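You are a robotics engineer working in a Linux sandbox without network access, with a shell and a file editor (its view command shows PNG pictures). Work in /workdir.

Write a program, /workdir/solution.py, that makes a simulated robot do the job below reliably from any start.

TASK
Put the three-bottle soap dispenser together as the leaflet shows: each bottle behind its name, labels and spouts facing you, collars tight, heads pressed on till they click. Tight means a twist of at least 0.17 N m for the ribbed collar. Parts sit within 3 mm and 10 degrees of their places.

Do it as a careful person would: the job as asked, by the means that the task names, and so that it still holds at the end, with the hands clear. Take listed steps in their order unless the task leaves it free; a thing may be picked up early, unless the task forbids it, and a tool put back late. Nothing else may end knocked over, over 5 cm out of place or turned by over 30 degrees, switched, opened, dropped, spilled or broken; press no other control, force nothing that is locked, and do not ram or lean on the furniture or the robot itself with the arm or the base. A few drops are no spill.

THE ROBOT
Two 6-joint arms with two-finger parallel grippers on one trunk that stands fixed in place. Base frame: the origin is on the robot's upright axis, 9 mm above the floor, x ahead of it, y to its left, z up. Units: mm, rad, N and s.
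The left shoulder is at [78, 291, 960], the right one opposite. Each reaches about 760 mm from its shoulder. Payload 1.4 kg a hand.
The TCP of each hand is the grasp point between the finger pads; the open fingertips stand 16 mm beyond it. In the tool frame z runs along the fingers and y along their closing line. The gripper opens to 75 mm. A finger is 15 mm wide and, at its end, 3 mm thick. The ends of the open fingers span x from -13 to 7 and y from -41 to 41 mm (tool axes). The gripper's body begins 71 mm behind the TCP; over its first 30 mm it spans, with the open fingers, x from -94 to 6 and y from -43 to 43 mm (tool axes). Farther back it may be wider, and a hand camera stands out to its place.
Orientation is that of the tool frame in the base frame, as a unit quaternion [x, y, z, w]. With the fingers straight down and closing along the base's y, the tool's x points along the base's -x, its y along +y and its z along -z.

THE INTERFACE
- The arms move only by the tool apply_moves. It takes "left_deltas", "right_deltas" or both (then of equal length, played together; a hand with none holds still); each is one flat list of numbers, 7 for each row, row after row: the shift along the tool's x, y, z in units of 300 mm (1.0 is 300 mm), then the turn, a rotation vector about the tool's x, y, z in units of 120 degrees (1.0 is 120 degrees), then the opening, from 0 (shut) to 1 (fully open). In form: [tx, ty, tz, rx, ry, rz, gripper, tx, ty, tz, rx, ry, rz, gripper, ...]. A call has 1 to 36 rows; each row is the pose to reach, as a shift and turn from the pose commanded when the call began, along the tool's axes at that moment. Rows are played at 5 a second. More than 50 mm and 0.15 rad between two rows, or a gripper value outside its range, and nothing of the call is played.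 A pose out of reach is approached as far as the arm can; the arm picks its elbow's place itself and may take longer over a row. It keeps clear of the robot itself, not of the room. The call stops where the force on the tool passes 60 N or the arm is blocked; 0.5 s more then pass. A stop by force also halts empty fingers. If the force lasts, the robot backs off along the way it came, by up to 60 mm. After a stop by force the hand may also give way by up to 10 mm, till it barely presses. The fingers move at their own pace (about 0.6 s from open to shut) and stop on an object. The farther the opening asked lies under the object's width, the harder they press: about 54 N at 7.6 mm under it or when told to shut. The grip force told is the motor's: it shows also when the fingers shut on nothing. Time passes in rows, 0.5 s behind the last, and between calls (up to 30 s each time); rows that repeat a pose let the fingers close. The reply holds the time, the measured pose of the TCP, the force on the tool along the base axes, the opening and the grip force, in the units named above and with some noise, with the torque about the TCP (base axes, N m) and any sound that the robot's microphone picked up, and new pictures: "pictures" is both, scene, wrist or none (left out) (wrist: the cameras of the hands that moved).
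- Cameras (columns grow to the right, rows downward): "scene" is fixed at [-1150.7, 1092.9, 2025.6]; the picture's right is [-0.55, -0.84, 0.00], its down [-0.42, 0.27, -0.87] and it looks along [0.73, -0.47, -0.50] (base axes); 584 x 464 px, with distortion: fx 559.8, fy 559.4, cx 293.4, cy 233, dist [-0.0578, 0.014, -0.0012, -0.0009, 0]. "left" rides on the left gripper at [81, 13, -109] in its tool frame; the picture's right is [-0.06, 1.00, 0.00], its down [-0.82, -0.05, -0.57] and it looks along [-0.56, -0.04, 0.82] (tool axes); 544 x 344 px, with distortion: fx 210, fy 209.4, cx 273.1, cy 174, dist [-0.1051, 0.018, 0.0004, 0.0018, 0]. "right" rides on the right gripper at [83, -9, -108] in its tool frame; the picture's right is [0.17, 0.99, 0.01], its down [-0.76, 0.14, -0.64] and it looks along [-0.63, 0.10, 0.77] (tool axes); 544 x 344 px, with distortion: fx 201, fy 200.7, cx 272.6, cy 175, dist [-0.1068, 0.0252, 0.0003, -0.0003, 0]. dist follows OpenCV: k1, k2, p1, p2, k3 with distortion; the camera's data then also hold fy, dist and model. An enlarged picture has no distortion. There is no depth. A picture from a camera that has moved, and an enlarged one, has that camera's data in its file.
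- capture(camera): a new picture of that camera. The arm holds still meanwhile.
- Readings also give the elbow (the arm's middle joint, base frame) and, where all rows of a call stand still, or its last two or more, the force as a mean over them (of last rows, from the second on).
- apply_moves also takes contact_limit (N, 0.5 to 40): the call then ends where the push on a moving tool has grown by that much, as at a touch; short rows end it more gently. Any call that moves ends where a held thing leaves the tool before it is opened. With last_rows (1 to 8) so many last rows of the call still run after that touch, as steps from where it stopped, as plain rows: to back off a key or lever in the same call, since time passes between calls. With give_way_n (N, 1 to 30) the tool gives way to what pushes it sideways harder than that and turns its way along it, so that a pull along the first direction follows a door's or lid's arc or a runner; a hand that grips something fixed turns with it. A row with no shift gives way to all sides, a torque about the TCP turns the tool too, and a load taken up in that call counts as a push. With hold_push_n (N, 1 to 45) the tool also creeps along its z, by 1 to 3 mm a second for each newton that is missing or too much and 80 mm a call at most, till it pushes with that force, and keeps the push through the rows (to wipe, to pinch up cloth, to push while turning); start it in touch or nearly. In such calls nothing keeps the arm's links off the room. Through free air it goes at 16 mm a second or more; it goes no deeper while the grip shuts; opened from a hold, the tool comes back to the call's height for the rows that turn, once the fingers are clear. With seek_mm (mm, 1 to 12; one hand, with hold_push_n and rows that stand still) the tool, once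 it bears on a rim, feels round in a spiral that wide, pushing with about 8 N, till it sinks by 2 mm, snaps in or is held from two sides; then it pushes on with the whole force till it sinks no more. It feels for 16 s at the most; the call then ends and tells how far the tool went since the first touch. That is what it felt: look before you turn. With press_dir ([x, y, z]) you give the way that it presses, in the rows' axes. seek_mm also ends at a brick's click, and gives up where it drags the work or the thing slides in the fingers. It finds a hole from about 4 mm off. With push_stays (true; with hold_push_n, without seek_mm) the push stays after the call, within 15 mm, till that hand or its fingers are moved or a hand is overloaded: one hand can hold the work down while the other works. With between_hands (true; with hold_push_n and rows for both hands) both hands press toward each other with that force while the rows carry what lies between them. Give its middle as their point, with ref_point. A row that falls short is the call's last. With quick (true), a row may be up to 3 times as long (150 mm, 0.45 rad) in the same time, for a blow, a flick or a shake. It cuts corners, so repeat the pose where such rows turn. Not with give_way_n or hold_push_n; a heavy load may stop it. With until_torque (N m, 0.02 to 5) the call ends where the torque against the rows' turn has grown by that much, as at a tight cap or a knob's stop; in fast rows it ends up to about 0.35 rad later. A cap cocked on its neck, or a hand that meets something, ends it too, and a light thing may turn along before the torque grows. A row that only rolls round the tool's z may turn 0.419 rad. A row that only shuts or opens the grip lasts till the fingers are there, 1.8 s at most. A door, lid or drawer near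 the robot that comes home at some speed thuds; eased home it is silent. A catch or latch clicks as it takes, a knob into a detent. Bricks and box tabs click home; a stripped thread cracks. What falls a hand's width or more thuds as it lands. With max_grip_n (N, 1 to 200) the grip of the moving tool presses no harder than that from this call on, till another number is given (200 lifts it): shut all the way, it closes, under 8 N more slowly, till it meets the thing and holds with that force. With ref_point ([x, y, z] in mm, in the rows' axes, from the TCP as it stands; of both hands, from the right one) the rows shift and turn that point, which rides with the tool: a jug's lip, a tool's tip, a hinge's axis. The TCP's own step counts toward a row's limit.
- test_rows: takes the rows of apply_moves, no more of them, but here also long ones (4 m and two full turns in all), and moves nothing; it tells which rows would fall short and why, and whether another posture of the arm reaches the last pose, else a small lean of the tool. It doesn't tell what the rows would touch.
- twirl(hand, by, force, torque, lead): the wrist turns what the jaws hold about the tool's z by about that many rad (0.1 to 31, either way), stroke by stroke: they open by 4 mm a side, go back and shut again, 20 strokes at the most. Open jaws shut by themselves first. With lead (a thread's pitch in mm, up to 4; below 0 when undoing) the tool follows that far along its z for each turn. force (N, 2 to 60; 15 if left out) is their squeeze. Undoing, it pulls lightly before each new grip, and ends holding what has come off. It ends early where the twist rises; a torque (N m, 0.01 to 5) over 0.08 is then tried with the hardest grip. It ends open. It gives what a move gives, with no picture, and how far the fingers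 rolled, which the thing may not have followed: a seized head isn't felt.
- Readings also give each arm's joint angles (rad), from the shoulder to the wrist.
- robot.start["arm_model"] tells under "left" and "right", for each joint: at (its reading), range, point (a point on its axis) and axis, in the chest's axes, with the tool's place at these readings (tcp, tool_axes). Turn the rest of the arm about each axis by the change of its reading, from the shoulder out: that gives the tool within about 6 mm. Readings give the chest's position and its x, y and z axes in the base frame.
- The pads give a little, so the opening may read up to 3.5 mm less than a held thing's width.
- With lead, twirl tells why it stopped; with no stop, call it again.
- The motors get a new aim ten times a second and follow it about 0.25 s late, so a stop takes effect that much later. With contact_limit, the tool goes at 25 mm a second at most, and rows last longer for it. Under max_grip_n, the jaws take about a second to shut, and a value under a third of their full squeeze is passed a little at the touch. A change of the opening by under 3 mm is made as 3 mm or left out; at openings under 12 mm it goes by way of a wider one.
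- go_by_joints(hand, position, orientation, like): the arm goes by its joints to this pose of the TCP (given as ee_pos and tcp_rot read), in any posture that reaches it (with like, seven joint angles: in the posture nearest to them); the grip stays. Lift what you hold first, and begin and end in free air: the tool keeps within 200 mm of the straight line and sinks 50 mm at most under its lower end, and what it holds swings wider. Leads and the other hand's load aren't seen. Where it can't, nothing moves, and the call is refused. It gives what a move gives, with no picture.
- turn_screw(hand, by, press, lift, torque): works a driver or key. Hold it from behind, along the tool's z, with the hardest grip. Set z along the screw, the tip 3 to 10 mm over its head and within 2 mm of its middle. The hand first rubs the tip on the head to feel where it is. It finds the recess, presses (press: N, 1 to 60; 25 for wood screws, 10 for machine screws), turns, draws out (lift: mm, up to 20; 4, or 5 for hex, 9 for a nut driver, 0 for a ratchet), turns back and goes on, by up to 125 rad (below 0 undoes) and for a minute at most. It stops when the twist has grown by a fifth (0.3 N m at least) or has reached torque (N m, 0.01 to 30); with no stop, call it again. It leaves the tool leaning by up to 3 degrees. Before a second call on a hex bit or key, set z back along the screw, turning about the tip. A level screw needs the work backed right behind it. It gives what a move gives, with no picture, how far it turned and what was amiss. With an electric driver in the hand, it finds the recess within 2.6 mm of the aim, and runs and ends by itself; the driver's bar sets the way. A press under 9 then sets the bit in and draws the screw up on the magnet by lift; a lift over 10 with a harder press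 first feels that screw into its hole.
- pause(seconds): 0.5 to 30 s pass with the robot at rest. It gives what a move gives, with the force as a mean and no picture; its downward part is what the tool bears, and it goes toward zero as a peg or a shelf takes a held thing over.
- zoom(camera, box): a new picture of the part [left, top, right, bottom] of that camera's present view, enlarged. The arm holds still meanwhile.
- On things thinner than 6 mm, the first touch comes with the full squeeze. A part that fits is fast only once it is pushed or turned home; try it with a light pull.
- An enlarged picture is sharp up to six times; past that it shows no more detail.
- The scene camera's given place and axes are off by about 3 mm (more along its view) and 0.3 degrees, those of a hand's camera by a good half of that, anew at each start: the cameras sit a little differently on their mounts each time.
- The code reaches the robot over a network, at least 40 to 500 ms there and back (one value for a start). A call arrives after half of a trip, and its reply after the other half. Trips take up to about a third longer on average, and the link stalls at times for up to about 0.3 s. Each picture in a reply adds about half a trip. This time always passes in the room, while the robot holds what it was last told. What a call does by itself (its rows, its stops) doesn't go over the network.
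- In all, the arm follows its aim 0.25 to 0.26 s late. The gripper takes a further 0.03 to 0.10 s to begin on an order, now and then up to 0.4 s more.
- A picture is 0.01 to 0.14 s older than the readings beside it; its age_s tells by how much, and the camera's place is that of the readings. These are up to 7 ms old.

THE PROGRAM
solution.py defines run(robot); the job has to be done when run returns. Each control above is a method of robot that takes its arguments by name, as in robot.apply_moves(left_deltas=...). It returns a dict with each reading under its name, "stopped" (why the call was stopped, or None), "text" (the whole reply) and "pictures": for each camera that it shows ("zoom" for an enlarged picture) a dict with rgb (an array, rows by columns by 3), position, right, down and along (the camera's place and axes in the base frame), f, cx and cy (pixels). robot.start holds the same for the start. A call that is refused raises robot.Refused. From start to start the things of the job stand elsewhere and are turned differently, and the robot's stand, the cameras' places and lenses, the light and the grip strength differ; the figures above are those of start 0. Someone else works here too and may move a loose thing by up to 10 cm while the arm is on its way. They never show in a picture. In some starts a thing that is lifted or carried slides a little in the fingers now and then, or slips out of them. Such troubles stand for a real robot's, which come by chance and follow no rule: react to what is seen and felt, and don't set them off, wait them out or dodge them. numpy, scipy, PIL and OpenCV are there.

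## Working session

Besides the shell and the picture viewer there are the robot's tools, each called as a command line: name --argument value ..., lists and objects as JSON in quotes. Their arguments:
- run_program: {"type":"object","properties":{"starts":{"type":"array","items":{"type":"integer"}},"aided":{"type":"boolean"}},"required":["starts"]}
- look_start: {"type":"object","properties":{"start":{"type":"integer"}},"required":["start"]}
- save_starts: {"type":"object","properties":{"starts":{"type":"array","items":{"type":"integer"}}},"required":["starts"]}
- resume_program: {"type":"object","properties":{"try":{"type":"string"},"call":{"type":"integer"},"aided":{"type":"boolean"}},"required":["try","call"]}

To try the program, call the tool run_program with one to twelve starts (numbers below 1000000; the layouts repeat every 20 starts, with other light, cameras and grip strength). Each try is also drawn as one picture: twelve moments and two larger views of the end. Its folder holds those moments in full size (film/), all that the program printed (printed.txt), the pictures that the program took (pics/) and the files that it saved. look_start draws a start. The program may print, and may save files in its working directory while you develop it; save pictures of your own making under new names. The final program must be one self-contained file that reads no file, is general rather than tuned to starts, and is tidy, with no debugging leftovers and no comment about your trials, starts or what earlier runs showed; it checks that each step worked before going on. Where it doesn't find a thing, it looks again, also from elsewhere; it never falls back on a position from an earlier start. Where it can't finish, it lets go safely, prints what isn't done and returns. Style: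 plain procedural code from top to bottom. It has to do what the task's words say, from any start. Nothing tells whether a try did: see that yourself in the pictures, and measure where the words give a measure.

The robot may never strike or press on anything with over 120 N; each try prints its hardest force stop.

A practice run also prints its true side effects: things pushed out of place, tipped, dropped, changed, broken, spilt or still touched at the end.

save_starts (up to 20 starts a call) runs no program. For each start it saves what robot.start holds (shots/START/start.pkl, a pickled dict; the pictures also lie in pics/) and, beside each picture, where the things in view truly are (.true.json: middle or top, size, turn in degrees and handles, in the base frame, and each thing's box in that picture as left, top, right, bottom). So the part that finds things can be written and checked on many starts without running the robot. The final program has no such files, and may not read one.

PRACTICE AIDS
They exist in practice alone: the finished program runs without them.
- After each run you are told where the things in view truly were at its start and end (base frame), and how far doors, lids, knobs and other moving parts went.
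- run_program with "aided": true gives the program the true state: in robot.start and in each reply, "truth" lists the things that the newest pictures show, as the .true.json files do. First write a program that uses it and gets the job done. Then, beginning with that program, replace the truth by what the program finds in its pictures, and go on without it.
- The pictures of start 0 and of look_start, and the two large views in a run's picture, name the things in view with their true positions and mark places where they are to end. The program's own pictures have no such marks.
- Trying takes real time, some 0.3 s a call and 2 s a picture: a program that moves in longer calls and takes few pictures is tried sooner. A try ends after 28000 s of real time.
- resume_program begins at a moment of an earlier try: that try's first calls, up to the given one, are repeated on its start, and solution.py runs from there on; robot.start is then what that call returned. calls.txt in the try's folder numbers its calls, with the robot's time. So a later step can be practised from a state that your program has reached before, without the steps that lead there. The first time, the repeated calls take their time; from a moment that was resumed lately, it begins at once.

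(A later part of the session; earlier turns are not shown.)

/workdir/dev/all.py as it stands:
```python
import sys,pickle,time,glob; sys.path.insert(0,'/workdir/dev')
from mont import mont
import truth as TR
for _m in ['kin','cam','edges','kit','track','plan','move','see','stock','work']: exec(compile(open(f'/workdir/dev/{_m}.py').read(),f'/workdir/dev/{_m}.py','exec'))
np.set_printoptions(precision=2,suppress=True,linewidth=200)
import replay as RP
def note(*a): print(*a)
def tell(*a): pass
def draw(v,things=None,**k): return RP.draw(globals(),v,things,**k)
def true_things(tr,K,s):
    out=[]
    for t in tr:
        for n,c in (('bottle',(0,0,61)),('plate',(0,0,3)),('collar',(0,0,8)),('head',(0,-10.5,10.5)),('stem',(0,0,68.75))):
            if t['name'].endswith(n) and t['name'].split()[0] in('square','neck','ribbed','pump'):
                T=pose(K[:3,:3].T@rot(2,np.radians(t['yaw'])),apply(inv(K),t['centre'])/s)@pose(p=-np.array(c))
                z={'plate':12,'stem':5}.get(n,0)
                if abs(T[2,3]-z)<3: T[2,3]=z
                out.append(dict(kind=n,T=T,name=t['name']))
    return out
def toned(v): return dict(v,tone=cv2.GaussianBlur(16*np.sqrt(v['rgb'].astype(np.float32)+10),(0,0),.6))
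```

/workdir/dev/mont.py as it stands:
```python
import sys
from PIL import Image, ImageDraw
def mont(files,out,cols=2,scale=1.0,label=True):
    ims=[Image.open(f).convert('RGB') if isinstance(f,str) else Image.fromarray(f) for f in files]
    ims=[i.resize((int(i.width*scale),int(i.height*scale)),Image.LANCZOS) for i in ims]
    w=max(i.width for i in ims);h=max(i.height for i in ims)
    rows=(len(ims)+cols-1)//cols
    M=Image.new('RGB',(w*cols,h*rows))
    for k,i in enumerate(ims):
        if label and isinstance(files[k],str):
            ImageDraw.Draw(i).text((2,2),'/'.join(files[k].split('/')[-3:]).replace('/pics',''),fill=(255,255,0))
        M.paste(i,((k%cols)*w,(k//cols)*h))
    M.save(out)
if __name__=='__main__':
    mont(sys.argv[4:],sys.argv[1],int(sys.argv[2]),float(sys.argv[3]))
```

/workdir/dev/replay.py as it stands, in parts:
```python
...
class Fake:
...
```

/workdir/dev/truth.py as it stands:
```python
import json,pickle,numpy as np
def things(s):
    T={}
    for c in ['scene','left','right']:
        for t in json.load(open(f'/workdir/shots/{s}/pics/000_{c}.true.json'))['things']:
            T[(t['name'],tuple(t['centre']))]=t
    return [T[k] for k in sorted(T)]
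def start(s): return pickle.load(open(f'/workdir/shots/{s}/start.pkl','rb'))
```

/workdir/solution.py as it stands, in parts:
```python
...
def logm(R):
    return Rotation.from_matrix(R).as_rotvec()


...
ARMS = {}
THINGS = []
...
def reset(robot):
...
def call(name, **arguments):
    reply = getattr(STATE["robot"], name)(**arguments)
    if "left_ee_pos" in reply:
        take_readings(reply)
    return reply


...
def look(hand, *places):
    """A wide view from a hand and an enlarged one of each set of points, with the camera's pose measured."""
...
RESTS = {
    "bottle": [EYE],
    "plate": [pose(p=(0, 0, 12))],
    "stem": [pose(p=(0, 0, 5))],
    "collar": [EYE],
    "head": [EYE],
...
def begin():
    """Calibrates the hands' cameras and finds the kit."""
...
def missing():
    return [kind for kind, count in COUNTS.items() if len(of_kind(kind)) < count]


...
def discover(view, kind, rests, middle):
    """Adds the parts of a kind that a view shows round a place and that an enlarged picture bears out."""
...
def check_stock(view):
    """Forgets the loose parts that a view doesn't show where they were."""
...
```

```bash
cd /workdir && cat > dev/lint.py <<'E'
import symtable,builtins,sys,re
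src=open('/workdir/solution.py').read(); top=symtable.symtable(src,'s','exec')
g={s.get_name() for s in top.get_symbols() if s.is_assigned() or s.is_imported() or s.is_namespace()}; used=set()
def walk(t):
    for s in t.get_symbols():
        if s.is_global() and s.is_referenced():
            used.add(s.get_name())
            if s.get_name() not in g and not hasattr(builtins,s.get_name()): print('undefined',s.get_name(),'in',t.get_name())
    for c in t.get_children(): walk(c)
walk(top); print('unused:',sorted(g-used)); print(len(src.splitlines()),'lines, longest',max(map(len,src.splitlines())))
E
python3 dev/lint.py; cat > tmp/t1.py <<'E'
exec(open('/workdir/dev/all.py').read())
def p6(T): return np.r_[T[:3, 3], np.degrees(logm(T[:3, :3]))]
R=RP.Fake('009_start8'); reset(R); t=time.time(); begin(); print('begin',time.time()-t)
def enlarge(view,points): return dict(view)
for hand,x in (('right',280),('left',-280)):
    call('apply_moves'); t=time.time(); v=look(hand)[0]; print('look',ARMS[hand]['placed'],time.time()-t)
    for k in missing():
        t=time.time(); discover(v,k,RESTS[k],(x,0)); print(k,time.time()-t)
    t=time.time(); check_stock(v); print('check',time.time()-t)
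print(missing(),[(t['kind'],t.get('signs')) for t in THINGS])
E
python3 tmp/t1.py
```

```text
undefined CHECKPOINT in restore
unused: ['restore', 'run', 'stem_axis']
1434 lines, longest 213
begin 2.094291925430298
look True 1.5822031497955322
bottle 0.7967128753662109
plate 4.1768927574157715
  candidate stem [301.51 112.31   5.01  -0.16  -0.74   0.  ] quality 0.59 0.61 [ 0.46  0.1  -0.02]
  candidate stem [253.06 110.59   5.01  -0.4   -0.41   0.  ] quality 0.58 0.61 [ 0.47  0.11 -0.04]
stem 0.6281406879425049
  candidate collar [210.26 -17.48  -0.    -0.    -0.     0.  ] quality 0.65 0.65 [0.58 0.06 0.06]
  candidate collar [296.08   0.08  -0.    -0.     0.    -0.  ] quality 0.54 0.56 [0.53 0.07 0.07]
  candidate collar [377.98 -30.44  -0.    -0.     0.     0.  ] quality 0.47 0.49 [0.6  0.07 0.06]
collar 0.5615379810333252
  candidate head [ 365.22 -114.49    0.     -0.     -0.    124.8 ] quality 0.78 0.82 [-0.37  0.14  0.02]
  candidate head [ 326.65 -105.6     0.      0.      0.   -132.85] quality 0.71 0.78 [-0.45  0.14  0.01]
  candidate head [ 265.95  -71.53   -0.      0.      0.   -103.23] quality 0.68 0.71 [-0.51  0.12  0.01]
head 3.6036250591278076
check 0.09758353233337402
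look True 1.9483709335327148
  candidate bottle [-268.78  -47.62   -0.     -0.     -0.     62.61] quality 0.91 0.95 [-0.66  0.56 -0.37]
  candidate bottle [-394.59  -61.24    0.     -0.     -0.     71.71] quality 0.91 0.93 [ 0.48  0.16 -0.02]
  candidate bottle [-166.1   -75.84   -0.      0.      0.     29.76] quality 0.82 0.84 [-0.19 -0.11 -0.28]
bottle 1.0375370979309082
  candidate plate [-289.4   111.74   12.01    0.     -0.     19.51] quality 0.74 0.75 [ 0.41 -0.11  0.19]
plate 4.013203382492065
stem 1.190866231918335
collar 0.5609965324401855
check 0.1960136890411377
['stem', 'collar'] [('stem', None), ('stem', None), ('collar', None), ('collar', None), ('head', None), ('head', None), ('head', None), ('bottle', array([0, 0, 0, 0])), ('bottle', array([ 0,  0,  0, -3])), ('bottle', array([0, 0, 0, 0])), ('plate', None)]
```

run_program --starts '[1,2,3,4,5,7,9,10,13,15,17,19]' --aided true

```text
start 1: the program crashed; ended at 234 s after 114 calls; force stops 0; side effects: dp head0 is still touched; picture: runs/013_start1/film.png
truly, at the start (base frame, mm): square shampoo bottle middle [470.0, 337.0, 812.0], turned 96.0 degrees; pump stem middle [575.0, -284.0, 824.0], turned 160.0 degrees; square conditioner bottle middle [457.0, 252.0, 812.0], turned -13.0 degrees; pump stem middle [570.0, -329.0, 824.0], turned 140.0 degrees; square body soap bottle middle [448.0, 173.0, 812.0], turned 87.0 degrees; pump stem middle [565.0, -374.0, 824.0], turned -61.0 degrees; neck plate middle [637.0, 222.0, 768.0], turned -78.0 degrees; ribbed collar middle [451.0, -264.0, 762.0], turned 3.0 degrees; pump head middle [368.0, -235.0, 764.0], turned 2.0 degrees; ribbed collar middle [438.0, -308.0, 762.0], turned -143.0 degrees; pump head middle [369.0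, -311.0, 764.0], turned -8.0 degrees; ribbed collar middle [432.0, -407.0, 762.0], turned 19.0 degrees; pump head middle [353.0, -373.0, 764.0], turned -95.0 degrees
truly, at the end (base frame, mm): square shampoo bottle middle [470.0, 337.0, 812.0], turned 96.0 degrees; pump stem middle [575.0, -284.0, 824.0], turned 160.0 degrees; square conditioner bottle middle [457.0, 252.0, 812.0], turned -13.0 degrees; pump stem middle [570.0, -329.0, 824.0], turned 137.0 degrees; square body soap bottle middle [448.0, 173.0, 812.0], turned 87.0 degrees; pump stem middle [565.0, -374.0, 824.0], turned -61.0 degrees; neck plate middle [637.0, 222.0, 768.0], turned -78.0 degrees; ribbed collar middle [451.0, -264.0, 762.0], turned 3.0 degrees; pump head middle [562.0, -328.0, 889.0], turned -96.0 degrees; ribbed collar middle [438.0, -308.0, 762.0], turned -143.0 degrees; pump head middle [369.0, -311.0, 764.0], turned -8.0 degrees; ribbed collar middle [432.0, -407.0, 762.0], turned 19.0 degrees; pump head middle [353.0, -373.0, 764.0], turned -95.0 degrees; dispenser holder middle [498.0, -36.0, 816.0], turned -96.0 degrees; dispenser kit board middle [498.0, -36.0, 802.0], turned -96.0 degrees
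Traceback (most recent call last):
  File "solution.py", line 1431, in run
    clicked = press(hand, where(thing)[:3, 3] + [0, 0, 8], (6, 10, 15, 20, 25, 30, 36, 42, 48)); note('CLICK', clicked, p6(where(thing)))
  File "solution.py", line 1408, in press
    reply = play(hand, [q + bearing(hand, q, point, f) for f in np.linspace(last, force, 4)[1:]] + quiver(q + bearing(hand, q, point, force))[4:]); last = force
  File "solution.py", line 755, in play
    raise Failed(reply["stopped"])
<run_path>.Failed: stopped in row 8 (right hand): the arm was blocked; the commanded pose is now the measured one

start 2: the program crashed; ended at 183 s after 86 calls; force stops 0; side effects: dp head0 is still touched; picture: runs/013_start2/film.png
truly, at the start (base frame, mm): square shampoo bottle middle [418.0, 348.0, 800.0], turned -176.0 degrees; pump stem middle [657.0, -172.0, 813.0], turned 58.0 degrees; square conditioner bottle middle [460.0, 263.0, 800.0], turned 161.0 degrees; pump stem middle [661.0, -219.0, 813.0], turned 104.0 degrees; square body soap bottle middle [436.0, 442.0, 800.0], turned 129.0 degrees; pump stem middle [666.0, -267.0, 813.0], turned -42.0 degrees; neck plate middle [608.0, 360.0, 755.0], turned 103.0 degrees; ribbed collar middle [533.0, -169.0, 748.0], turned -73.0 degrees; pump head middle [432.0, -174.0, 751.0], turned -60.0 degrees; ribbed collar middle [558.0, -208.0, 748.0], turned -32.0 degrees; pump head middle [426.0, -248.0, 751.0], turned -150.0 degrees; ribbed collar middle [542.0, -285.0, 748.0], turned -73.0 degrees; pump head middle [473.0, -326.0, 751.0], turned 128.0 degrees; dispenser holder middle [525.0, 66.0, 804.0], turned -85.0 degrees; dispenser kit board middle [525.0, 66.0, 791.0], turned -85.0 degrees
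truly, at the end (base frame, mm): square shampoo bottle middle [418.0, 348.0, 800.0], turned -176.0 degrees; pump stem middle [657.0, -172.0, 813.0], turned 58.0 degrees; square conditioner bottle middle [460.0, 263.0, 800.0], turned 161.0 degrees; pump stem middle [660.0, -219.0, 814.0], turned 105.0 degrees; square body soap bottle middle [436.0, 442.0, 800.0], turned 129.0 degrees; pump stem middle [666.0, -267.0, 813.0], turned -42.0 degrees; neck plate middle [608.0, 360.0, 755.0], turned 103.0 degrees; ribbed collar middle [533.0, -169.0, 748.0], turned -73.0 degrees; pump head middle [652.0, -220.0, 882.0], turned -84.0 degrees; ribbed collar middle [558.0, -208.0, 748.0], turned -32.0 degrees; pump head middle [426.0, -248.0, 751.0], turned -150.0 degrees; ribbed collar middle [542.0, -285.0, 748.0], turned -73.0 degrees; pump head middle [473.0, -326.0, 751.0], turned 128.0 degrees; dispenser holder middle [525.0, 66.0, 804.0], turned -85.0 degrees; dispenser kit board middle [525.0, 66.0, 791.0], turned -85.0 degrees; dispenser leaflet middle [826.0, 52.0, 865.0], turned -90.0 degrees
Traceback (most recent call last):
  File "solution.py", line 1431, in run
    clicked = press(hand, where(thing)[:3, 3] + [0, 0, 8], (6, 10, 15, 20, 25, 30, 36, 42, 48)); note('CLICK', clicked, p6(where(thing)))
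  File "solution.py", line 1408, in press
    reply = play(hand, [q + bearing(hand, q, point, f) for f in np.linspace(last, force, 4)[1:]] + quiver(q + bearing(hand, q, point, force))[4:]); last = force
  File "solution.py", line 755, in play
    raise Failed(reply["stopped"])
<run_path>.Failed: stopped in row 8 (right hand): the arm was blocked; the commanded pose is now the measured one

start 3: the program crashed; ended at 218 s after 92 calls; force stops 0; side effects: dp head0 is still touched; picture: runs/013_start3/film.png
truly, at the start (base frame, mm): square shampoo bottle middle [477.0, 247.0, 809.0], turned 8.0 degrees; pump stem middle [627.0, -177.0, 822.0], turned 120.0 degrees; square conditioner bottle middle [481.0, 432.0, 809.0], turned -102.0 degrees; pump stem middle [625.0, -222.0, 822.0], turned -93.0 degrees; square body soap bottle middle [498.0, 323.0, 809.0], turned 30.0 degrees; pump stem middle [623.0, -267.0, 822.0], turned -146.0 degrees; neck plate middle [650.0, 334.0, 766.0], turned -121.0 degrees; ribbed collar middle [498.0, -136.0, 760.0], turned -35.0 degrees; pump head middle [410.0, -127.0, 762.0], turned -106.0 degrees; ribbed collar middle [522.0, -237.0, 760.0], turned -105.0 degrees; pump head middle [408.0, -216.0, 762.0], turned -85.0 degrees; ribbed collar middle [525.0, -283.0, 760.0], turned 166.0 degrees; pump head middle [428.0, -266.0, 762.0], turned 153.0 degrees
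truly, at the end (base frame, mm): square shampoo bottle middle [477.0, 247.0, 809.0], turned 8.0 degrees; pump stem middle [627.0, -177.0, 822.0], turned 120.0 degrees; square conditioner bottle middle [481.0, 432.0, 809.0], turned -102.0 degrees; pump stem middle [625.0, -222.0, 822.0], turned -93.0 degrees; square body soap bottle middle [498.0, 323.0, 809.0], turned 30.0 degrees; pump stem middle [623.0, -267.0, 822.0], turned -146.0 degrees; neck plate middle [650.0, 334.0, 766.0], turned -121.0 degrees; ribbed collar middle [498.0, -136.0, 760.0], turned -35.0 degrees; pump head middle [617.0, -222.0, 886.0], turned -94.0 degrees; ribbed collar middle [522.0, -237.0, 760.0], turned -105.0 degrees; pump head middle [408.0, -216.0, 762.0], turned -85.0 degrees; ribbed collar middle [525.0, -283.0, 760.0], turned 166.0 degrees; pump head middle [428.0, -266.0, 762.0], turned 153.0 degrees; dispenser holder middle [534.0, 64.0, 813.0], turned -93.0 degrees; dispenser kit board middle [534.0, 64.0, 800.0], turned -93.0 degrees; dispenser leaflet middle [866.0, 141.0, 877.0], turned -103.0 degrees
Traceback (most recent call last):
  File "solution.py", line 1431, in run
    clicked = press(hand, where(thing)[:3, 3] + [0, 0, 8], (6, 10, 15, 20, 25, 30, 36, 42, 48)); note('CLICK', clicked, p6(where(thing)))
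  File "solution.py", line 1408, in press
    reply = play(hand, [q + bearing(hand, q, point, f) for f in np.linspace(last, force, 4)[1:]] + quiver(q + bearing(hand, q, point, force))[4:]); last = force
  File "solution.py", line 755, in play
    raise Failed(reply["stopped"])
<run_path>.Failed: stopped in row 8 (right hand): the arm was blocked; the commanded pose is now the measured one

start 4: the program crashed; ended at 200 s after 89 calls; force stops 0; side effects: dp head0 is still touched; picture: runs/013_start4/film.png
truly, at the start (base frame, mm): square shampoo bottle middle [386.0, 415.0, 805.0], turned -134.0 degrees; pump stem middle [586.0, -150.0, 817.0], turned 123.0 degrees; square conditioner bottle middle [393.0, 325.0, 805.0], turned 175.0 degrees; pump stem middle [589.0, -195.0, 817.0], turned 115.0 degrees; square body soap bottle middle [406.0, 246.0, 805.0], turned -106.0 degrees; pump stem middle [591.0, -240.0, 817.0], turned 3.0 degrees; neck plate middle [563.0, 360.0, 761.0], turned 82.0 degrees; ribbed collar middle [454.0, -125.0, 755.0], turned -149.0 degrees; pump head middle [376.0, -106.0, 757.0], turned 63.0 degrees; ribbed collar middle [486.0, -176.0, 755.0], turned 0.0 degrees; pump head middle [402.0, -184.0, 757.0], turned 120.0 degrees; ribbed collar middle [469.0, -253.0, 755.0], turned 21.0 degrees; pump head middle [408.0, -255.0, 757.0], turned 10.0 degrees; dispenser holder middle [469.0, 80.0, 808.0], turned -87.0 degrees; dispenser kit board middle [469.0, 80.0, 795.0], turned -87.0 degrees
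truly, at the end (base frame, mm): pump stem middle [586.0, -150.0, 817.0], turned 123.0 degrees; square conditioner bottle middle [393.0, 325.0, 805.0], turned 175.0 degrees; pump stem middle [589.0, -195.0, 817.0], turned 113.0 degrees; square body soap bottle middle [406.0, 246.0, 805.0], turned -106.0 degrees; pump stem middle [591.0, -240.0, 817.0], turned 3.0 degrees; neck plate middle [563.0, 360.0, 761.0], turned 82.0 degrees; ribbed collar middle [454.0, -125.0, 755.0], turned -149.0 degrees; pump head middle [580.0, -195.0, 881.0], turned -87.0 degrees; ribbed collar middle [486.0, -176.0, 755.0], turned 0.0 degrees; pump head middle [402.0, -184.0, 757.0], turned 120.0 degrees; ribbed collar middle [469.0, -253.0, 755.0], turned 21.0 degrees; pump head middle [408.0, -255.0, 757.0], turned 10.0 degrees; dispenser holder middle [469.0, 80.0, 808.0], turned -87.0 degrees; dispenser kit board middle [469.0, 80.0, 795.0], turned -87.0 degrees; dispenser leaflet middle [770.0, 221.0, 872.0], turned -84.0 degrees
Traceback (most recent call last):
  File "solution.py", line 1431, in run
    clicked = press(hand, where(thing)[:3, 3] + [0, 0, 8], (6, 10, 15, 20, 25, 30, 36, 42, 48)); note('CLICK', clicked, p6(where(thing)))
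  File "solution.py", line 1408, in press
    reply = play(hand, [q + bearing(hand, q, point, f) for f in np.linspace(last, force, 4)[1:]] + quiver(q + bearing(hand, q, point, force))[4:]); last = force
  File "solution.py", line 755, in play
    raise Failed(reply["stopped"])
<run_path>.Failed: stopped in row 8 (right hand): the arm was blocked; the commanded pose is now the measured one

start 5: the program crashed; ended at 232 s after 100 calls; force stops 0; side effects: dp head0 is still touched; picture: runs/013_start5/film.png
truly, at the start (base frame, mm): square shampoo bottle middle [325.0, 562.0, 804.0], turned 116.0 degrees; pump stem middle [611.0, 78.0, 817.0], turned -160.0 degrees; square conditioner bottle middle [356.0, 435.0, 804.0], turned -62.0 degrees; pump stem middle [620.0, 32.0, 817.0], turned 74.0 degrees; square body soap bottle middle [309.0, 637.0, 804.0], turned -76.0 degrees; pump stem middle [610.0, -31.0, 816.0], turned 70.0 degrees; neck plate middle [510.0, 588.0, 760.0], turned 117.0 degrees; ribbed collar middle [507.0, 57.0, 753.0], turned -34.0 degrees; pump head middle [440.0, 71.0, 756.0], turned 93.0 degrees; ribbed collar middle [493.0, -12.0, 753.0], turned 88.0 degrees; pump head middle [416.0, 8.0, 756.0], turned -151.0 degrees; ribbed collar middle [537.0, -49.0, 753.0], turned 58.0 degrees; pump head middle [437.0, -109.0, 756.0], turned -54.0 degrees; dispenser holder middle [458.0, 296.0, 808.0], turned -79.0 degrees; dispenser kit board middle [458.0, 296.0, 795.0], turned -79.0 degrees
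truly, at the end (base frame, mm): square shampoo bottle middle [325.0, 562.0, 804.0], turned 116.0 degrees; pump stem middle [611.0, 78.0, 817.0], turned -160.0 degrees; square conditioner bottle middle [356.0, 435.0, 804.0], turned -62.0 degrees; pump stem middle [622.0, 32.0, 817.0], turned 74.0 degrees; square body soap bottle middle [309.0, 637.0, 804.0], turned -76.0 degrees; pump stem middle [600.0, 27.0, 753.0], turned 29.0 degrees; neck plate middle [510.0, 588.0, 760.0], turned 117.0 degrees; ribbed collar middle [507.0, 57.0, 753.0], turned -34.0 degrees; pump head middle [611.0, 31.0, 883.0], turned -86.0 degrees; ribbed collar middle [493.0, -12.0, 753.0], turned 88.0 degrees; pump head middle [416.0, 8.0, 756.0], turned -151.0 degrees; ribbed collar middle [537.0, -49.0, 753.0], turned 58.0 degrees; pump head middle [437.0, -109.0, 756.0], turned -54.0 degrees; dispenser kit board middle [458.0, 296.0, 795.0], turned -79.0 degrees; dispenser holder middle [458.0, 296.0, 808.0], turned -79.0 degrees; dispenser leaflet middle [749.0, 362.0, 870.0], turned -82.0 degrees
Traceback (most recent call last):
  File "solution.py", line 1431, in run
    clicked = press(hand, where(thing)[:3, 3] + [0, 0, 8], (6, 10, 15, 20, 25, 30, 36, 42, 48)); note('CLICK', clicked, p6(where(thing)))
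  File "solution.py", line 1408, in press
    reply = play(hand, [q + bearing(hand, q, point, f) for f in np.linspace(last, force, 4)[1:]] + quiver(q + bearing(hand, q, point, force))[4:]); last = force
  File "solution.py", line 755, in play
    raise Failed(reply["stopped"])
<run_path>.Failed: stopped in row 8 (left hand): the arm was blocked; the commanded pose is now the measured one

start 7: the program crashed; ended at 209 s after 104 calls; force stops 0; side effects: dp head0 is still touched; picture: runs/013_start7/film.png
truly, at the start (base frame, mm): square shampoo bottle middle [330.0, 525.0, 806.0], turned -55.0 degrees; pump stem middle [616.0, -53.0, 818.0], turned 52.0 degrees; square conditioner bottle middle [341.0, 423.0, 806.0], turned 146.0 degrees; pump stem middle [624.0, -98.0, 818.0], turned -122.0 degrees; square body soap bottle middle [385.0, 326.0, 806.0], turned 88.0 degrees; pump stem middle [632.0, -143.0, 818.0], turned -57.0 degrees; neck plate middle [528.0, 458.0, 762.0], turned -68.0 degrees; ribbed collar middle [486.0, -59.0, 755.0], turned -133.0 degrees; pump head middle [396.0, -74.0, 758.0], turned 144.0 degrees; ribbed collar middle [497.0, -108.0, 755.0], turned 146.0 degrees; pump head middle [449.0, -135.0, 758.0], turned 125.0 degrees; ribbed collar middle [537.0, -172.0, 755.0], turned 136.0 degrees; pump head middle [449.0, -202.0, 758.0], turned -125.0 degrees; dispenser holder middle [471.0, 165.0, 809.0], turned -80.0 degrees; dispenser kit board middle [471.0, 165.0, 796.0], turned -80.0 degrees
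truly, at the end (base frame, mm): square shampoo bottle middle [330.0, 525.0, 806.0], turned -55.0 degrees; pump stem middle [616.0, -53.0, 818.0], turned 52.0 degrees; square conditioner bottle middle [341.0, 423.0, 806.0], turned 146.0 degrees; pump stem middle [624.0, -97.0, 818.0], turned -120.0 degrees; square body soap bottle middle [385.0, 326.0, 806.0], turned 88.0 degrees; pump stem middle [632.0, -143.0, 818.0], turned -57.0 degrees; neck plate middle [528.0, 458.0, 762.0], turned -68.0 degrees; ribbed collar middle [486.0, -59.0, 755.0], turned -133.0 degrees; pump head middle [615.0, -98.0, 883.0], turned -81.0 degrees; ribbed collar middle [497.0, -108.0, 755.0], turned 146.0 degrees; pump head middle [449.0, -135.0, 758.0], turned 125.0 degrees; ribbed collar middle [537.0, -172.0, 755.0], turned 136.0 degrees; pump head middle [449.0, -202.0, 758.0], turned -125.0 degrees; dispenser holder middle [471.0, 165.0, 809.0], turned -80.0 degrees; dispenser kit board middle [471.0, 165.0, 796.0], turned -80.0 degrees; dispenser leaflet middle [758.0, 266.0, 873.0], turned -87.0 degrees
Traceback (most recent call last):
  File "solution.py", line 1431, in run
    clicked = press(hand, where(thing)[:3, 3] + [0, 0, 8], (6, 10, 15, 20, 25, 30, 36, 42, 48)); note('CLICK', clicked, p6(where(thing)))
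  File "solution.py", line 1408, in press
    reply = play(hand, [q + bearing(hand, q, point, f) for f in np.linspace(last, force, 4)[1:]] + quiver(q + bearing(hand, q, point, force))[4:]); last = force
  File "solution.py", line 755, in play
    raise Failed(reply["stopped"])
<run_path>.Failed: stopped in row 8 (right hand): the arm was blocked; the commanded pose is now the measured one

start 9: the program crashed; ended at 204 s after 85 calls; force stops 0; side effects: dp head0 is still touched; picture: runs/013_start9/film.png
truly, at the start (base frame, mm): square shampoo bottle middle [136.0, 578.0, 814.0], turned 1.0 degrees; pump stem middle [565.0, 225.0, 826.0], turned 23.0 degrees; square conditioner bottle middle [85.0, 665.0, 814.0], turned -29.0 degrees; pump stem middle [589.0, 185.0, 826.0], turned -54.0 degrees; square body soap bottle middle [186.0, 511.0, 814.0], turned -31.0 degrees; pump stem middle [613.0, 145.0, 826.0], turned -84.0 degrees; neck plate middle [296.0, 676.0, 769.0], turned -78.0 degrees; ribbed collar middle [459.0, 198.0, 762.0], turned -41.0 degrees; pump head middle [358.0, 146.0, 764.0], turned -175.0 degrees; ribbed collar middle [497.0, 142.0, 762.0], turned -171.0 degrees; pump head middle [398.0, 85.0, 764.0], turned -39.0 degrees; ribbed collar middle [502.0, 40.0, 762.0], turned 98.0 degrees; pump head middle [445.0, -16.0, 764.0], turned 91.0 degrees; dispenser holder middle [345.0, 379.0, 817.0], turned -59.0 degrees; dispenser kit board middle [345.0, 379.0, 804.0], turned -59.0 degrees
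truly, at the end (base frame, mm): square shampoo bottle middle [136.0, 578.0, 814.0], turned 1.0 degrees; pump stem middle [565.0, 225.0, 826.0], turned 23.0 degrees; square conditioner bottle middle [85.0, 665.0, 814.0], turned -29.0 degrees; pump stem middle [589.0, 185.0, 826.0], turned -54.0 degrees; square body soap bottle middle [186.0, 511.0, 814.0], turned -31.0 degrees; pump stem middle [614.0, 145.0, 826.0], turned -84.0 degrees; neck plate middle [296.0, 676.0, 769.0], turned -78.0 degrees; ribbed collar middle [459.0, 198.0, 762.0], turned -41.0 degrees; pump head middle [605.0, 140.0, 893.0], turned -59.0 degrees; ribbed collar middle [497.0, 142.0, 762.0], turned -171.0 degrees; pump head middle [398.0, 85.0, 764.0], turned -39.0 degrees; ribbed collar middle [502.0, 40.0, 762.0], turned 98.0 degrees; pump head middle [445.0, -16.0, 764.0], turned 91.0 degrees; dispenser leaflet middle [680.0, 458.0, 879.0], turned -56.0 degrees; dispenser kit board middle [345.0, 379.0, 804.0], turned -59.0 degrees; dispenser holder middle [345.0, 379.0, 817.0], turned -59.0 degrees
Traceback (most recent call last):
  File "solution.py", line 1431, in run
    clicked = press(hand, where(thing)[:3, 3] + [0, 0, 8], (6, 10, 15, 20, 25, 30, 36, 42, 48)); note('CLICK', clicked, p6(where(thing)))
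  File "solution.py", line 1408, in press
    reply = play(hand, [q + bearing(hand, q, point, f) for f in np.linspace(last, force, 4)[1:]] + quiver(q + bearing(hand, q, point, force))[4:]); last = force
  File "solution.py", line 755, in play
    raise Failed(reply["stopped"])
<run_path>.Failed: stopped in row 8 (left hand): the arm was blocked; the commanded pose is now the measured one

start 10: the program crashed; ended at 217 s after 92 calls; force stops 0; side effects: dp head0 is still touched; picture: runs/013_start10/film.png
truly, at the start (base frame, mm): square shampoo bottle middle [438.0, 264.0, 804.0], turned 174.0 degrees; pump stem middle [585.0, -159.0, 816.0], turned 68.0 degrees; square conditioner bottle middle [484.0, 351.0, 804.0], turned 52.0 degrees; pump stem middle [580.0, -205.0, 816.0], turned -96.0 degrees; square body soap bottle middle [469.0, 452.0, 804.0], turned 112.0 degrees; pump stem middle [576.0, -250.0, 816.0], turned 139.0 degrees; neck plate middle [645.0, 353.0, 760.0], turned 91.0 degrees; ribbed collar middle [469.0, -128.0, 754.0], turned -171.0 degrees; pump head middle [377.0, -133.0, 756.0], turned 45.0 degrees; ribbed collar middle [481.0, -182.0, 754.0], turned 110.0 degrees; pump head middle [374.0, -201.0, 756.0], turned -94.0 degrees; ribbed collar middle [448.0, -241.0, 754.0], turned -8.0 degrees; pump head middle [373.0, -271.0, 756.0], turned -111.0 degrees; dispenser holder middle [505.0, 88.0, 808.0], turned -96.0 degrees; dispenser kit board middle [505.0, 88.0, 794.0], turned -96.0 degrees
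truly, at the end (base frame, mm): square shampoo bottle middle [438.0, 264.0, 804.0], turned 174.0 degrees; pump stem middle [585.0, -160.0, 816.0], turned 68.0 degrees; square conditioner bottle middle [484.0, 351.0, 804.0], turned 52.0 degrees; pump stem middle [580.0, -204.0, 816.0], turned -97.0 degrees; square body soap bottle middle [469.0, 452.0, 804.0], turned 112.0 degrees; pump stem middle [576.0, -250.0, 816.0], turned 139.0 degrees; neck plate middle [645.0, 353.0, 760.0], turned 91.0 degrees; ribbed collar middle [469.0, -128.0, 754.0], turned -171.0 degrees; pump head middle [573.0, -203.0, 881.0], turned -97.0 degrees; ribbed collar middle [481.0, -182.0, 754.0], turned 110.0 degrees; pump head middle [374.0, -201.0, 756.0], turned -94.0 degrees; ribbed collar middle [448.0, -241.0, 754.0], turned -8.0 degrees; pump head middle [373.0, -271.0, 756.0], turned -111.0 degrees; dispenser holder middle [505.0, 88.0, 808.0], turned -96.0 degrees; dispenser kit board middle [505.0, 88.0, 794.0], turned -96.0 degrees; dispenser leaflet middle [839.0, 72.0, 871.0], turned -86.0 degrees
Traceback (most recent call last):
  File "solution.py", line 1431, in run
    clicked = press(hand, where(thing)[:3, 3] + [0, 0, 8], (6, 10, 15, 20, 25, 30, 36, 42, 48)); note('CLICK', clicked, p6(where(thing)))
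  File "solution.py", line 1408, in press
    reply = play(hand, [q + bearing(hand, q, point, f) for f in np.linspace(last, force, 4)[1:]] + quiver(q + bearing(hand, q, point, force))[4:]); last = force
  File "solution.py", line 755, in play
    raise Failed(reply["stopped"])
<run_path>.Failed: stopped in row 8 (right hand): the arm was blocked; the commanded pose is now the measured one

start 13: the program crashed; ended at 185 s after 85 calls; force stops 0; side effects: dp head0 is still touched; picture: runs/013_start13/film.png
truly, at the start (base frame, mm): square shampoo bottle middle [378.0, 392.0, 803.0], turned 71.0 degrees; pump stem middle [631.0, -4.0, 816.0], turned -72.0 degrees; square conditioner bottle middle [362.0, 497.0, 803.0], turned -161.0 degrees; pump stem middle [639.0, -51.0, 816.0], turned -151.0 degrees; square body soap bottle middle [389.0, 590.0, 803.0], turned -132.0 degrees; pump stem middle [646.0, -98.0, 816.0], turned 46.0 degrees; neck plate middle [553.0, 525.0, 757.0], turned 89.0 degrees; ribbed collar middle [509.0, 21.0, 751.0], turned -41.0 degrees; pump head middle [415.0, -24.0, 753.0], turned -118.0 degrees; ribbed collar middle [532.0, -90.0, 751.0], turned 95.0 degrees; pump head middle [441.0, -74.0, 753.0], turned 52.0 degrees; ribbed collar middle [510.0, -133.0, 751.0], turned -162.0 degrees; pump head middle [444.0, -138.0, 753.0], turned 21.0 degrees; dispenser holder middle [485.0, 227.0, 807.0], turned -81.0 degrees; dispenser kit board middle [485.0, 227.0, 793.0], turned -81.0 degrees
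truly, at the end (base frame, mm): square shampoo bottle middle [378.0, 392.0, 803.0], turned 71.0 degrees; pump stem middle [631.0, -4.0, 816.0], turned -72.0 degrees; square conditioner bottle middle [362.0, 497.0, 803.0], turned -161.0 degrees; pump stem middle [639.0, -52.0, 816.0], turned -152.0 degrees; square body soap bottle middle [389.0, 590.0, 803.0], turned -132.0 degrees; pump stem middle [646.0, -98.0, 816.0], turned 46.0 degrees; neck plate middle [553.0, 525.0, 757.0], turned 89.0 degrees; ribbed collar middle [509.0, 21.0, 751.0], turned -41.0 degrees; pump head middle [629.0, -53.0, 884.0], turned -82.0 degrees; ribbed collar middle [532.0, -90.0, 751.0], turned 95.0 degrees; pump head middle [442.0, -75.0, 753.0], turned 47.0 degrees; ribbed collar middle [510.0, -133.0, 751.0], turned -162.0 degrees; pump head middle [444.0, -138.0, 753.0], turned 21.0 degrees; dispenser holder middle [485.0, 227.0, 807.0], turned -81.0 degrees; dispenser kit board middle [485.0, 227.0, 793.0], turned -81.0 degrees; dispenser leaflet middle [831.0, 280.0, 867.0], turned -95.0 degrees
Traceback (most recent call last):
  File "solution.py", line 1431, in run
    clicked = press(hand, where(thing)[:3, 3] + [0, 0, 8], (6, 10, 15, 20, 25, 30, 36, 42, 48)); note('CLICK', clicked, p6(where(thing)))
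  File "solution.py", line 1408, in press
    reply = play(hand, [q + bearing(hand, q, point, f) for f in np.linspace(last, force, 4)[1:]] + quiver(q + bearing(hand, q, point, force))[4:]); last = force
  File "solution.py", line 755, in play
    raise Failed(reply["stopped"])
<run_path>.Failed: stopped in row 8 (right hand): the arm was blocked; the commanded pose is now the measured one

start 15: the program crashed; ended at 206 s after 96 calls; force stops 0; side effects: dp head0 is still touched; picture: runs/013_start15/film.png
truly, at the start (base frame, mm): square shampoo bottle middle [483.0, 256.0, 800.0], turned 135.0 degrees; pump stem middle [559.0, -180.0, 812.0], turned -83.0 degrees; square conditioner bottle middle [535.0, 350.0, 800.0], turned -49.0 degrees; pump stem middle [548.0, -223.0, 812.0], turned 20.0 degrees; square body soap bottle middle [544.0, 445.0, 800.0], turned -57.0 degrees; pump stem middle [538.0, -267.0, 812.0], turned 98.0 degrees; neck plate middle [678.0, 309.0, 757.0], turned 66.0 degrees; ribbed collar middle [426.0, -127.0, 751.0], turned -33.0 degrees; pump head middle [361.0, -97.0, 753.0], turned 53.0 degrees; ribbed collar middle [414.0, -202.0, 751.0], turned 16.0 degrees; pump head middle [351.0, -202.0, 753.0], turned 178.0 degrees; ribbed collar middle [413.0, -253.0, 751.0], turned -161.0 degrees; pump head middle [310.0, -275.0, 753.0], turned 163.0 degrees; dispenser holder middle [514.0, 73.0, 804.0], turned -104.0 degrees; dispenser kit board middle [514.0, 73.0, 791.0], turned -104.0 degrees
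truly, at the end (base frame, mm): square shampoo bottle middle [483.0, 256.0, 800.0], turned 135.0 degrees; pump stem middle [559.0, -180.0, 812.0], turned -83.0 degrees; square conditioner bottle middle [535.0, 350.0, 800.0], turned -49.0 degrees; pump stem middle [549.0, -223.0, 812.0], turned 20.0 degrees; square body soap bottle middle [544.0, 445.0, 800.0], turned -57.0 degrees; pump stem middle [538.0, -267.0, 812.0], turned 98.0 degrees; neck plate middle [678.0, 309.0, 757.0], turned 66.0 degrees; ribbed collar middle [426.0, -127.0, 751.0], turned -33.0 degrees; pump head middle [540.0, -221.0, 877.0], turned -104.0 degrees; ribbed collar middle [414.0, -202.0, 751.0], turned 16.0 degrees; pump head middle [351.0, -202.0, 753.0], turned 178.0 degrees; ribbed collar middle [413.0, -253.0, 751.0], turned -161.0 degrees; pump head middle [310.0, -275.0, 753.0], turned 163.0 degrees; dispenser holder middle [514.0, 73.0, 804.0], turned -104.0 degrees; dispenser kit board middle [514.0, 73.0, 791.0], turned -104.0 degrees; dispenser leaflet middle [821.0, -77.0, 869.0], turned -95.0 degrees
Traceback (most recent call last):
  File "solution.py", line 1431, in run
    clicked = press(hand, where(thing)[:3, 3] + [0, 0, 8], (6, 10, 15, 20, 25, 30, 36, 42, 48)); note('CLICK', clicked, p6(where(thing)))
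  File "solution.py", line 1408, in press
    reply = play(hand, [q + bearing(hand, q, point, f) for f in np.linspace(last, force, 4)[1:]] + quiver(q + bearing(hand, q, point, force))[4:]); last = force
  File "solution.py", line 755, in play
    raise Failed(reply["stopped"])
<run_path>.Failed: stopped in row 8 (right hand): the arm was blocked; the commanded pose is now the measured one

start 17: the program crashed; ended at 166 s after 73 calls; force stops 0; side effects: dp head0 is still touched; picture: runs/013_start17/film.png
truly, at the start (base frame, mm): square shampoo bottle middle [64.0, 589.0, 800.0], turned -166.0 degrees; pump stem middle [559.0, 311.0, 813.0], turned 129.0 degrees; square conditioner bottle middle [127.0, 519.0, 800.0], turned -68.0 degrees; pump stem middle [590.0, 276.0, 813.0], turned -117.0 degrees; square body soap bottle middle [37.0, 666.0, 800.0], turned -166.0 degrees; pump stem middle [622.0, 240.0, 813.0], turned -72.0 degrees; neck plate middle [204.0, 710.0, 755.0], turned 132.0 degrees; ribbed collar middle [447.0, 246.0, 748.0], turned 134.0 degrees; pump head middle [397.0, 180.0, 750.0], turned -141.0 degrees; ribbed collar middle [487.0, 198.0, 748.0], turned 56.0 degrees; pump head middle [437.0, 153.0, 750.0], turned 179.0 degrees; ribbed collar middle [575.0, 142.0, 748.0], turned 42.0 degrees; pump head middle [489.0, 65.0, 750.0], turned 132.0 degrees; dispenser holder middle [311.0, 425.0, 804.0], turned -48.0 degrees; dispenser kit board middle [311.0, 425.0, 790.0], turned -48.0 degrees
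truly, at the end (base frame, mm): square shampoo bottle middle [64.0, 589.0, 800.0], turned -166.0 degrees; pump stem middle [559.0, 311.0, 813.0], turned 129.0 degrees; square conditioner bottle middle [127.0, 519.0, 800.0], turned -68.0 degrees; pump stem middle [590.0, 276.0, 813.0], turned -117.0 degrees; square body soap bottle middle [37.0, 666.0, 800.0], turned -166.0 degrees; pump stem middle [623.0, 241.0, 808.0], turned -74.0 degrees; neck plate middle [204.0, 710.0, 755.0], turned 132.0 degrees; ribbed collar middle [447.0, 246.0, 747.0], turned 134.0 degrees; pump head middle [616.0, 233.0, 876.0], turned -47.0 degrees; ribbed collar middle [487.0, 198.0, 747.0], turned 56.0 degrees; pump head middle [437.0, 153.0, 750.0], turned 179.0 degrees; ribbed collar middle [575.0, 142.0, 747.0], turned 42.0 degrees; pump head middle [489.0, 65.0, 750.0], turned 132.0 degrees; dispenser kit board middle [311.0, 425.0, 790.0], turned -48.0 degrees; dispenser holder middle [311.0, 425.0, 804.0], turned -48.0 degrees; dispenser leaflet middle [543.0, 662.0, 865.0], turned -45.0 degrees
Traceback (most recent call last):
  File "solution.py", line 1431, in run
    clicked = press(hand, where(thing)[:3, 3] + [0, 0, 8], (6, 10, 15, 20, 25, 30, 36, 42, 48)); note('CLICK', clicked, p6(where(thing)))
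  File "solution.py", line 1408, in press
    reply = play(hand, [q + bearing(hand, q, point, f) for f in np.linspace(last, force, 4)[1:]] + quiver(q + bearing(hand, q, point, force))[4:]); last = force
  File "solution.py", line 755, in play
    raise Failed(reply["stopped"])
<run_path>.Failed: stopped in row 8 (left hand): the arm was blocked; the commanded pose is now the measured one

start 19: the program crashed; ended at 212 s after 97 calls; force stops 0; side effects: dp head0 is still touched; picture: runs/013_start19/film.png
truly, at the start (base frame, mm): square shampoo bottle middle [412.0, 238.0, 817.0], turned 168.0 degrees; pump stem middle [587.0, -212.0, 830.0], turned -104.0 degrees; square conditioner bottle middle [418.0, 315.0, 817.0], turned -79.0 degrees; pump stem middle [587.0, -260.0, 830.0], turned 179.0 degrees; square body soap bottle middle [391.0, 388.0, 817.0], turned 37.0 degrees; pump stem middle [587.0, -308.0, 830.0], turned 172.0 degrees; neck plate middle [603.0, 328.0, 771.0], turned 87.0 degrees; ribbed collar middle [468.0, -205.0, 764.0], turned -7.0 degrees; pump head middle [372.0, -196.0, 767.0], turned -68.0 degrees; ribbed collar middle [436.0, -257.0, 764.0], turned -112.0 degrees; pump head middle [360.0, -256.0, 767.0], turned 103.0 degrees; ribbed collar middle [479.0, -310.0, 764.0], turned -139.0 degrees; pump head middle [385.0, -311.0, 767.0], turned 171.0 degrees; dispenser holder middle [481.0, 39.0, 821.0], turned -91.0 degrees; dispenser kit board middle [481.0, 39.0, 807.0], turned -91.0 degrees
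truly, at the end (base frame, mm): square shampoo bottle middle [412.0, 238.0, 817.0], turned 168.0 degrees; pump stem middle [588.0, -212.0, 830.0], turned -104.0 degrees; square conditioner bottle middle [418.0, 315.0, 817.0], turned -79.0 degrees; pump stem middle [587.0, -259.0, 830.0], turned 178.0 degrees; square body soap bottle middle [391.0, 388.0, 817.0], turned 37.0 degrees; pump stem middle [587.0, -308.0, 830.0], turned 172.0 degrees; neck plate middle [603.0, 328.0, 771.0], turned 87.0 degrees; ribbed collar middle [468.0, -205.0, 764.0], turned -7.0 degrees; pump head middle [578.0, -259.0, 898.0], turned -91.0 degrees; ribbed collar middle [436.0, -257.0, 764.0], turned -112.0 degrees; pump head middle [360.0, -256.0, 767.0], turned 103.0 degrees; ribbed collar middle [479.0, -310.0, 764.0], turned -139.0 degrees; pump head middle [385.0, -311.0, 767.0], turned 171.0 degrees; dispenser holder middle [481.0, 39.0, 821.0], turned -91.0 degrees; dispenser kit board middle [481.0, 39.0, 807.0], turned -91.0 degrees; dispenser leaflet middle [829.0, -33.0, 881.0], turned -97.0 degrees
Traceback (most recent call last):
  File "solution.py", line 1431, in run
    clicked = press(hand, where(thing)[:3, 3] + [0, 0, 8], (6, 10, 15, 20, 25, 30, 36, 42, 48)); note('CLICK', clicked, p6(where(thing)))
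  File "solution.py", line 1408, in press
    reply = play(hand, [q + bearing(hand, q, point, f) for f in np.linspace(last, force, 4)[1:]] + quiver(q + bearing(hand, q, point, force))[4:]); last = force
  File "solution.py", line 755, in play
    raise Failed(reply["stopped"])
<run_path>.Failed: stopped in row 8 (right hand): the arm was blocked; the commanded pose is now the measured one
```

```bash
cd /workdir && cut -c1-175 runs/013_start2/notes.txt | grep -v "^.*candidate" | sed -n 1,90p
```

```text
[4 0s 2c 0.1m] scale 0.9805873407426196
[6 7s 4c 0.2m] inspect left [-280.    0.   40.] [-276.62 -167.55  300.75] True
[7 7s 5c 0.3m]       true quare body soap bottle [-388.58  -56.81   -0.02 -146.  ] tilt 0 ERR [1.43 3.19 0.01] -90.8
[8 7s 5c 0.3m]       true square shampoo bottle [-295.    -83.36   -0.02  -91.  ] tilt 0 ERR [ 1.55  2.32 -0.01] 179.9
[9 7s 5c 0.3m]       true are conditioner bottle [-205.22  -48.36   -0.02 -114.  ] tilt 0 ERR [1.18 1.81 0.02] 179.2
[10 7s 9c 0.4m]       true neck plate [-290.32  110.08   12.25 -172.  ] tilt 0 ERR [ 2.71  3.23 -0.21] 179.5
[12 22s 14c 0.7m] inspect right [280.   0.  40.] [ 302.08 -207.12  271.86] True
[13 22s 15c 0.8m]       true pump stem [ 300.03  112.24    5.3  -171.  ] tilt 0 ERR [-0.26 -1.58 -0.3 ] 
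[14 22s 15c 0.8m]       true pump stem [252.18 112.35   5.3  143.  ] tilt 0 ERR [-0.37 -1.82 -0.3 ] 
[15 22s 16c 0.8m]       true ribbed collar [356.2  -13.85   0.12  12.  ] tilt 0 ERR [-1.39 -1.99 -0.11] 
[16 22s 16c 0.8m]       true ribbed collar [238.18 -12.69   0.12  12.  ] tilt 0 ERR [-1.67 -0.34 -0.11] 
[17 22s 16c 0.8m]       true ribbed collar [279.81   9.12   0.12  53.  ] tilt 0 ERR [-1.66 -1.65 -0.11] 
[18 22s 19c 1.0m]       true pump head [ 229.87 -105.68    0.66   25.  ] tilt 0 ERR [-2.5   0.08 -0.65] -0.1
[21 34s 20c 1.1m] inspect left [-280.  -90.   40.] [-279.68 -204.89  314.96] True
[23 42s 24c 1.5m] inspect right [280. -90.  40.] [ 316.47 -229.5   301.76] True
[24 42s 29c 1.9m]       true pump head [ 316.85 -122.86    0.61  -65.  ] tilt 0 ERR [-1.64 -0.64 -0.61] -0.6
[25 42s 29c 1.9m]       true pump head [ 395.7   -95.66    0.61 -147.  ] tilt 0 ERR [-0.53 -0.59 -0.61] -1.1
[27 50s 29c 2.0m] inspect left [-280.   90.   40.] [-280.61 -135.72  308.27] True
[29 55s 30c 2.2m] inspect right [280.  90.  40.] [ 316.78 -195.93  318.29] True
[33 66s 32c 2.5m] inspect left [   0. -100.   40.] [-124.79 -214.82  287.51] True
[35 71s 33c 2.6m] inspect left [  0. 100.  40.] [-143.19 -148.51  319.17] True
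[37 77s 34c 2.8m] inspect left [-420. -150.   40.] [-415.44 -236.66  324.64] True
[39 82s 35c 3.0m] inspect right [ 420. -150.   40.] [ 385.82 -289.74  304.48] True
[39 82s 36c 3.0m] missing ['stem']
[41 88s 36c 3.2m] inspect left [  0. -30.  30.] [-111.67 -213.57  239.25] True
[42 88s 36c 3.2m] tags [ 0.3   0.07 -0.16] [4.15 5.05 4.54] [array([-0.09, -0.11, -0.26]), array([-0.14,  0.51, -0.25]), array([ 0.56,  0.15, -0.04])]
[42 88s 36c 3.2m] signs [ 0  0  0 -1]
[44 94s 36c 3.3m] inspect left [-387.15  -53.62   69.99] [-548.64  -95.16  316.14] True
[45 94s 37c 3.3m]   again bottle [ 1.07 -0.01  0.    0.    0.    0.64] quality 0.84
[45 94s 37c 3.3m]   signs [ 0  0 -1 -1]
[45 94s 37c 3.3m]       true quare body soap bottle [-384.09  -56.15   -0.72 -146.  ] tilt 0 ERR [-1.98  2.52  0.72] -90.1
[47 102s 37c 3.4m] inspect left [-386.07  -53.62   70.  ] [-207.85 -127.46  299.53] True
[48 102s 37c 3.5m]   again bottle [-2.1   0.24  0.    0.   -0.   -0.47] quality 0.82
[48 102s 37c 3.5m]   signs [ 0 -1 -2 -1]
[48 102s 37c 3.5m]       true quare body soap bottle [-384.39  -56.19   -0.68 -146.  ] tilt 0 ERR [-3.79  2.81  0.67] -0.6
[48 102s 37c 3.5m]       true quare body soap bottle [-384.39  -56.19   -0.68 -146.  ] tilt 0 ERR [-3.79  2.81  0.67] -0.6
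[48 102s 37c 3.5m] signs [3 0 0 0]
[48 102s 37c 3.5m]       true square shampoo bottle [-291.82  -82.46   -0.68  -91.  ] tilt 0 ERR [-1.63  1.43  0.65] -0.1
[48 102s 37c 3.5m] signs [ 0  0  0 -1]
[50 106s 37c 3.6m] inspect left [-204.04  -46.55   70.01] [-102.64 -181.47  317.51] True
[51 106s 37c 3.6m]   again bottle [-0.81  0.24  0.02  0.   -0.    0.88] quality 0.86
[51 106s 38c 3.6m]   signs [ 0  0 -1 -1]
[51 106s 38c 3.6m]       true are conditioner bottle [-203.02  -47.84   -0.67 -114.  ] tilt 0 ERR [-1.83  1.54  0.7 ] -89.9
[53 114s 38c 3.7m] inspect left [-204.85  -46.31   70.03] [-397.92  -45.55  299.15] True
[54 114s 38c 3.7m]   again bottle [ 1.28 -0.4   0.02  0.    0.   -0.7 ] quality 0.86
[54 114s 38c 3.7m]   signs [ 6 -1 -1  0]
[54 114s 38c 3.7m]       true are conditioner bottle [-203.25  -47.9    -0.6  -114.  ] tilt 0 ERR [-0.32  1.19  0.65] -0.6
[54 114s 38c 3.7m]       true are conditioner bottle [-203.25  -47.9    -0.6  -114.  ] tilt 0 ERR [-0.32  1.19  0.65] -0.6
[54 114s 38c 3.7m] CHECKPOINT stock
[54 114s 40c 3.8m] PLAN head right cost 2.94 lean 0.8 True [ 227.39 -105.6     0.01   -0.     -0.     24.89] [299.73 110.68 132.     0.     0.     0.  ]
[58 126s 40c 4.1m]   again head [-0.49 -0.16  0.03 -0.   -0.   -0.55] quality 0.83
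[58 126s 40c 4.1m]   miss [  0.45   4.81 -43.85   0.21   0.39  -0.8 ] True
[61 131s 41c 4.2m]   again head [-1.25  1.74  0.03 -0.   -0.   -3.4 ] quality 0.44
[61 131s 41c 4.2m]   miss [-1.48  4.08  2.82  0.22  0.21 -3.46] True
[63 136s 41c 4.3m]   closed 24.6 58.2 [ 0.63  1.25  0.42 -0.03  0.26 -0.1 ]
[69 142s 42c 4.7m]   grip [-3.68 -1.02  0.98  0.07 -0.37  2.46] cam [ 0.11 -0.31  0.21  0.13  0.05 -0.06] [[36, 50], [115, 143], [6, 8], [35, 57]] 1 True
[69 142s 42c 4.7m]       true pump head [299.66 106.45 154.57   4.  ] tilt 0 ERR [1.12 0.24 0.97] -1.6
[69 142s 42c 4.7m] stem [300.33 109.39   5.03  -0.33  -0.09  -0.  ] 0.7787810383747178
[69 142s 42c 4.7m]       true pump stem [ 297.7   111.36    4.73 -171.  ] tilt 0 ERR [ 2.52 -1.58  0.3 ] 
[70 147s 42c 4.9m]   hover [0.02 0.58 0.78 0.25 0.11 0.14]
[71 148s 42c 5.0m]   down 143.0 [301.28 113.92 142.74] [ 1.26 -0.09 -0.1 ] [-2.3  0.2  2.2]
[72 155s 42c 5.4m]   felt 143.0 [298.6  108.88 142.1 ] [-0.23  0.04  0.02] [-5.4 -0.7 -0.3]
[73 158s 42c 5.6m]   hover [ 0.09 -0.95 15.57  0.01  0.07  0.03]
[74 160s 42c 5.7m]   down 143.0 [299.69 111.02 142.69] [0.58 0.04 0.  ] [-0.9  0.2  1.8]
[75 164s 42c 6.0m]   felt 143.0 [299.62 109.39 139.49] [-0.37 -0.02  0.13] [4.2 0.7 2.2]
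[76 168s 42c 6.2m] rests at [297.72 110.89 138.16   0.     0.22   0.08]
[80 168s 43c 6.3m]   grip [-1.21 -0.07  0.39 -0.17  0.39  0.35] cam [ 0.01  0.04  0.12  0.12  0.04 -0.  ] [[45, 50], [132, 166], [6, 9], [70, 73]] 1 True
[80 168s 43c 6.3m]       true pump head [298.55 111.63 137.41   1.  ] tilt 0 ERR [ 1.19 -1.91  0.94] -0.8
[80 168s 43c 6.3m]       true pump stem [ 297.61  111.33    4.7  -170.  ] tilt 0 ERR [ 2.61 -1.54  0.33] 
[81 172s 43c 6.5m] PRESS 6 [-0.44 -0.79 -1.88 -0.28 -0.01  0.03] [9.7 0.3 7.8] 24.4
[82 174s 43c 6.6m] PRESS 10 [ 1.6  -1.57 -3.79 -0.46 -0.08 -0.09] [ 2.7  0.  10.8] 24.4
[83 176s 43c 6.7m] TEXT apply_moves ['heard: snap']
[83 176s 43c 6.7m] PRESS 15 [  1.21  -3.61 -10.56  -1.36  -0.2    0.02] [-0.4  0.9 13.2] 24.4
[84 178s 43c 6.9m] PRESS 20 [  0.9   -4.53 -12.19  -1.85  -0.27  -0.07] [-4.9 -0.9 17. ] 24.4
[85 181s 43c 7.0m] PRESS 25 [  1.3   -7.84 -20.73  -2.94  -0.33  -0.16] [-3.1 -0.5 21. ] 24.4
[86 183s 43c 7.2m] TEXT apply_moves ['stopped in row 8 (right hand): the arm was blocked; the commanded pose is now the measured one']
```

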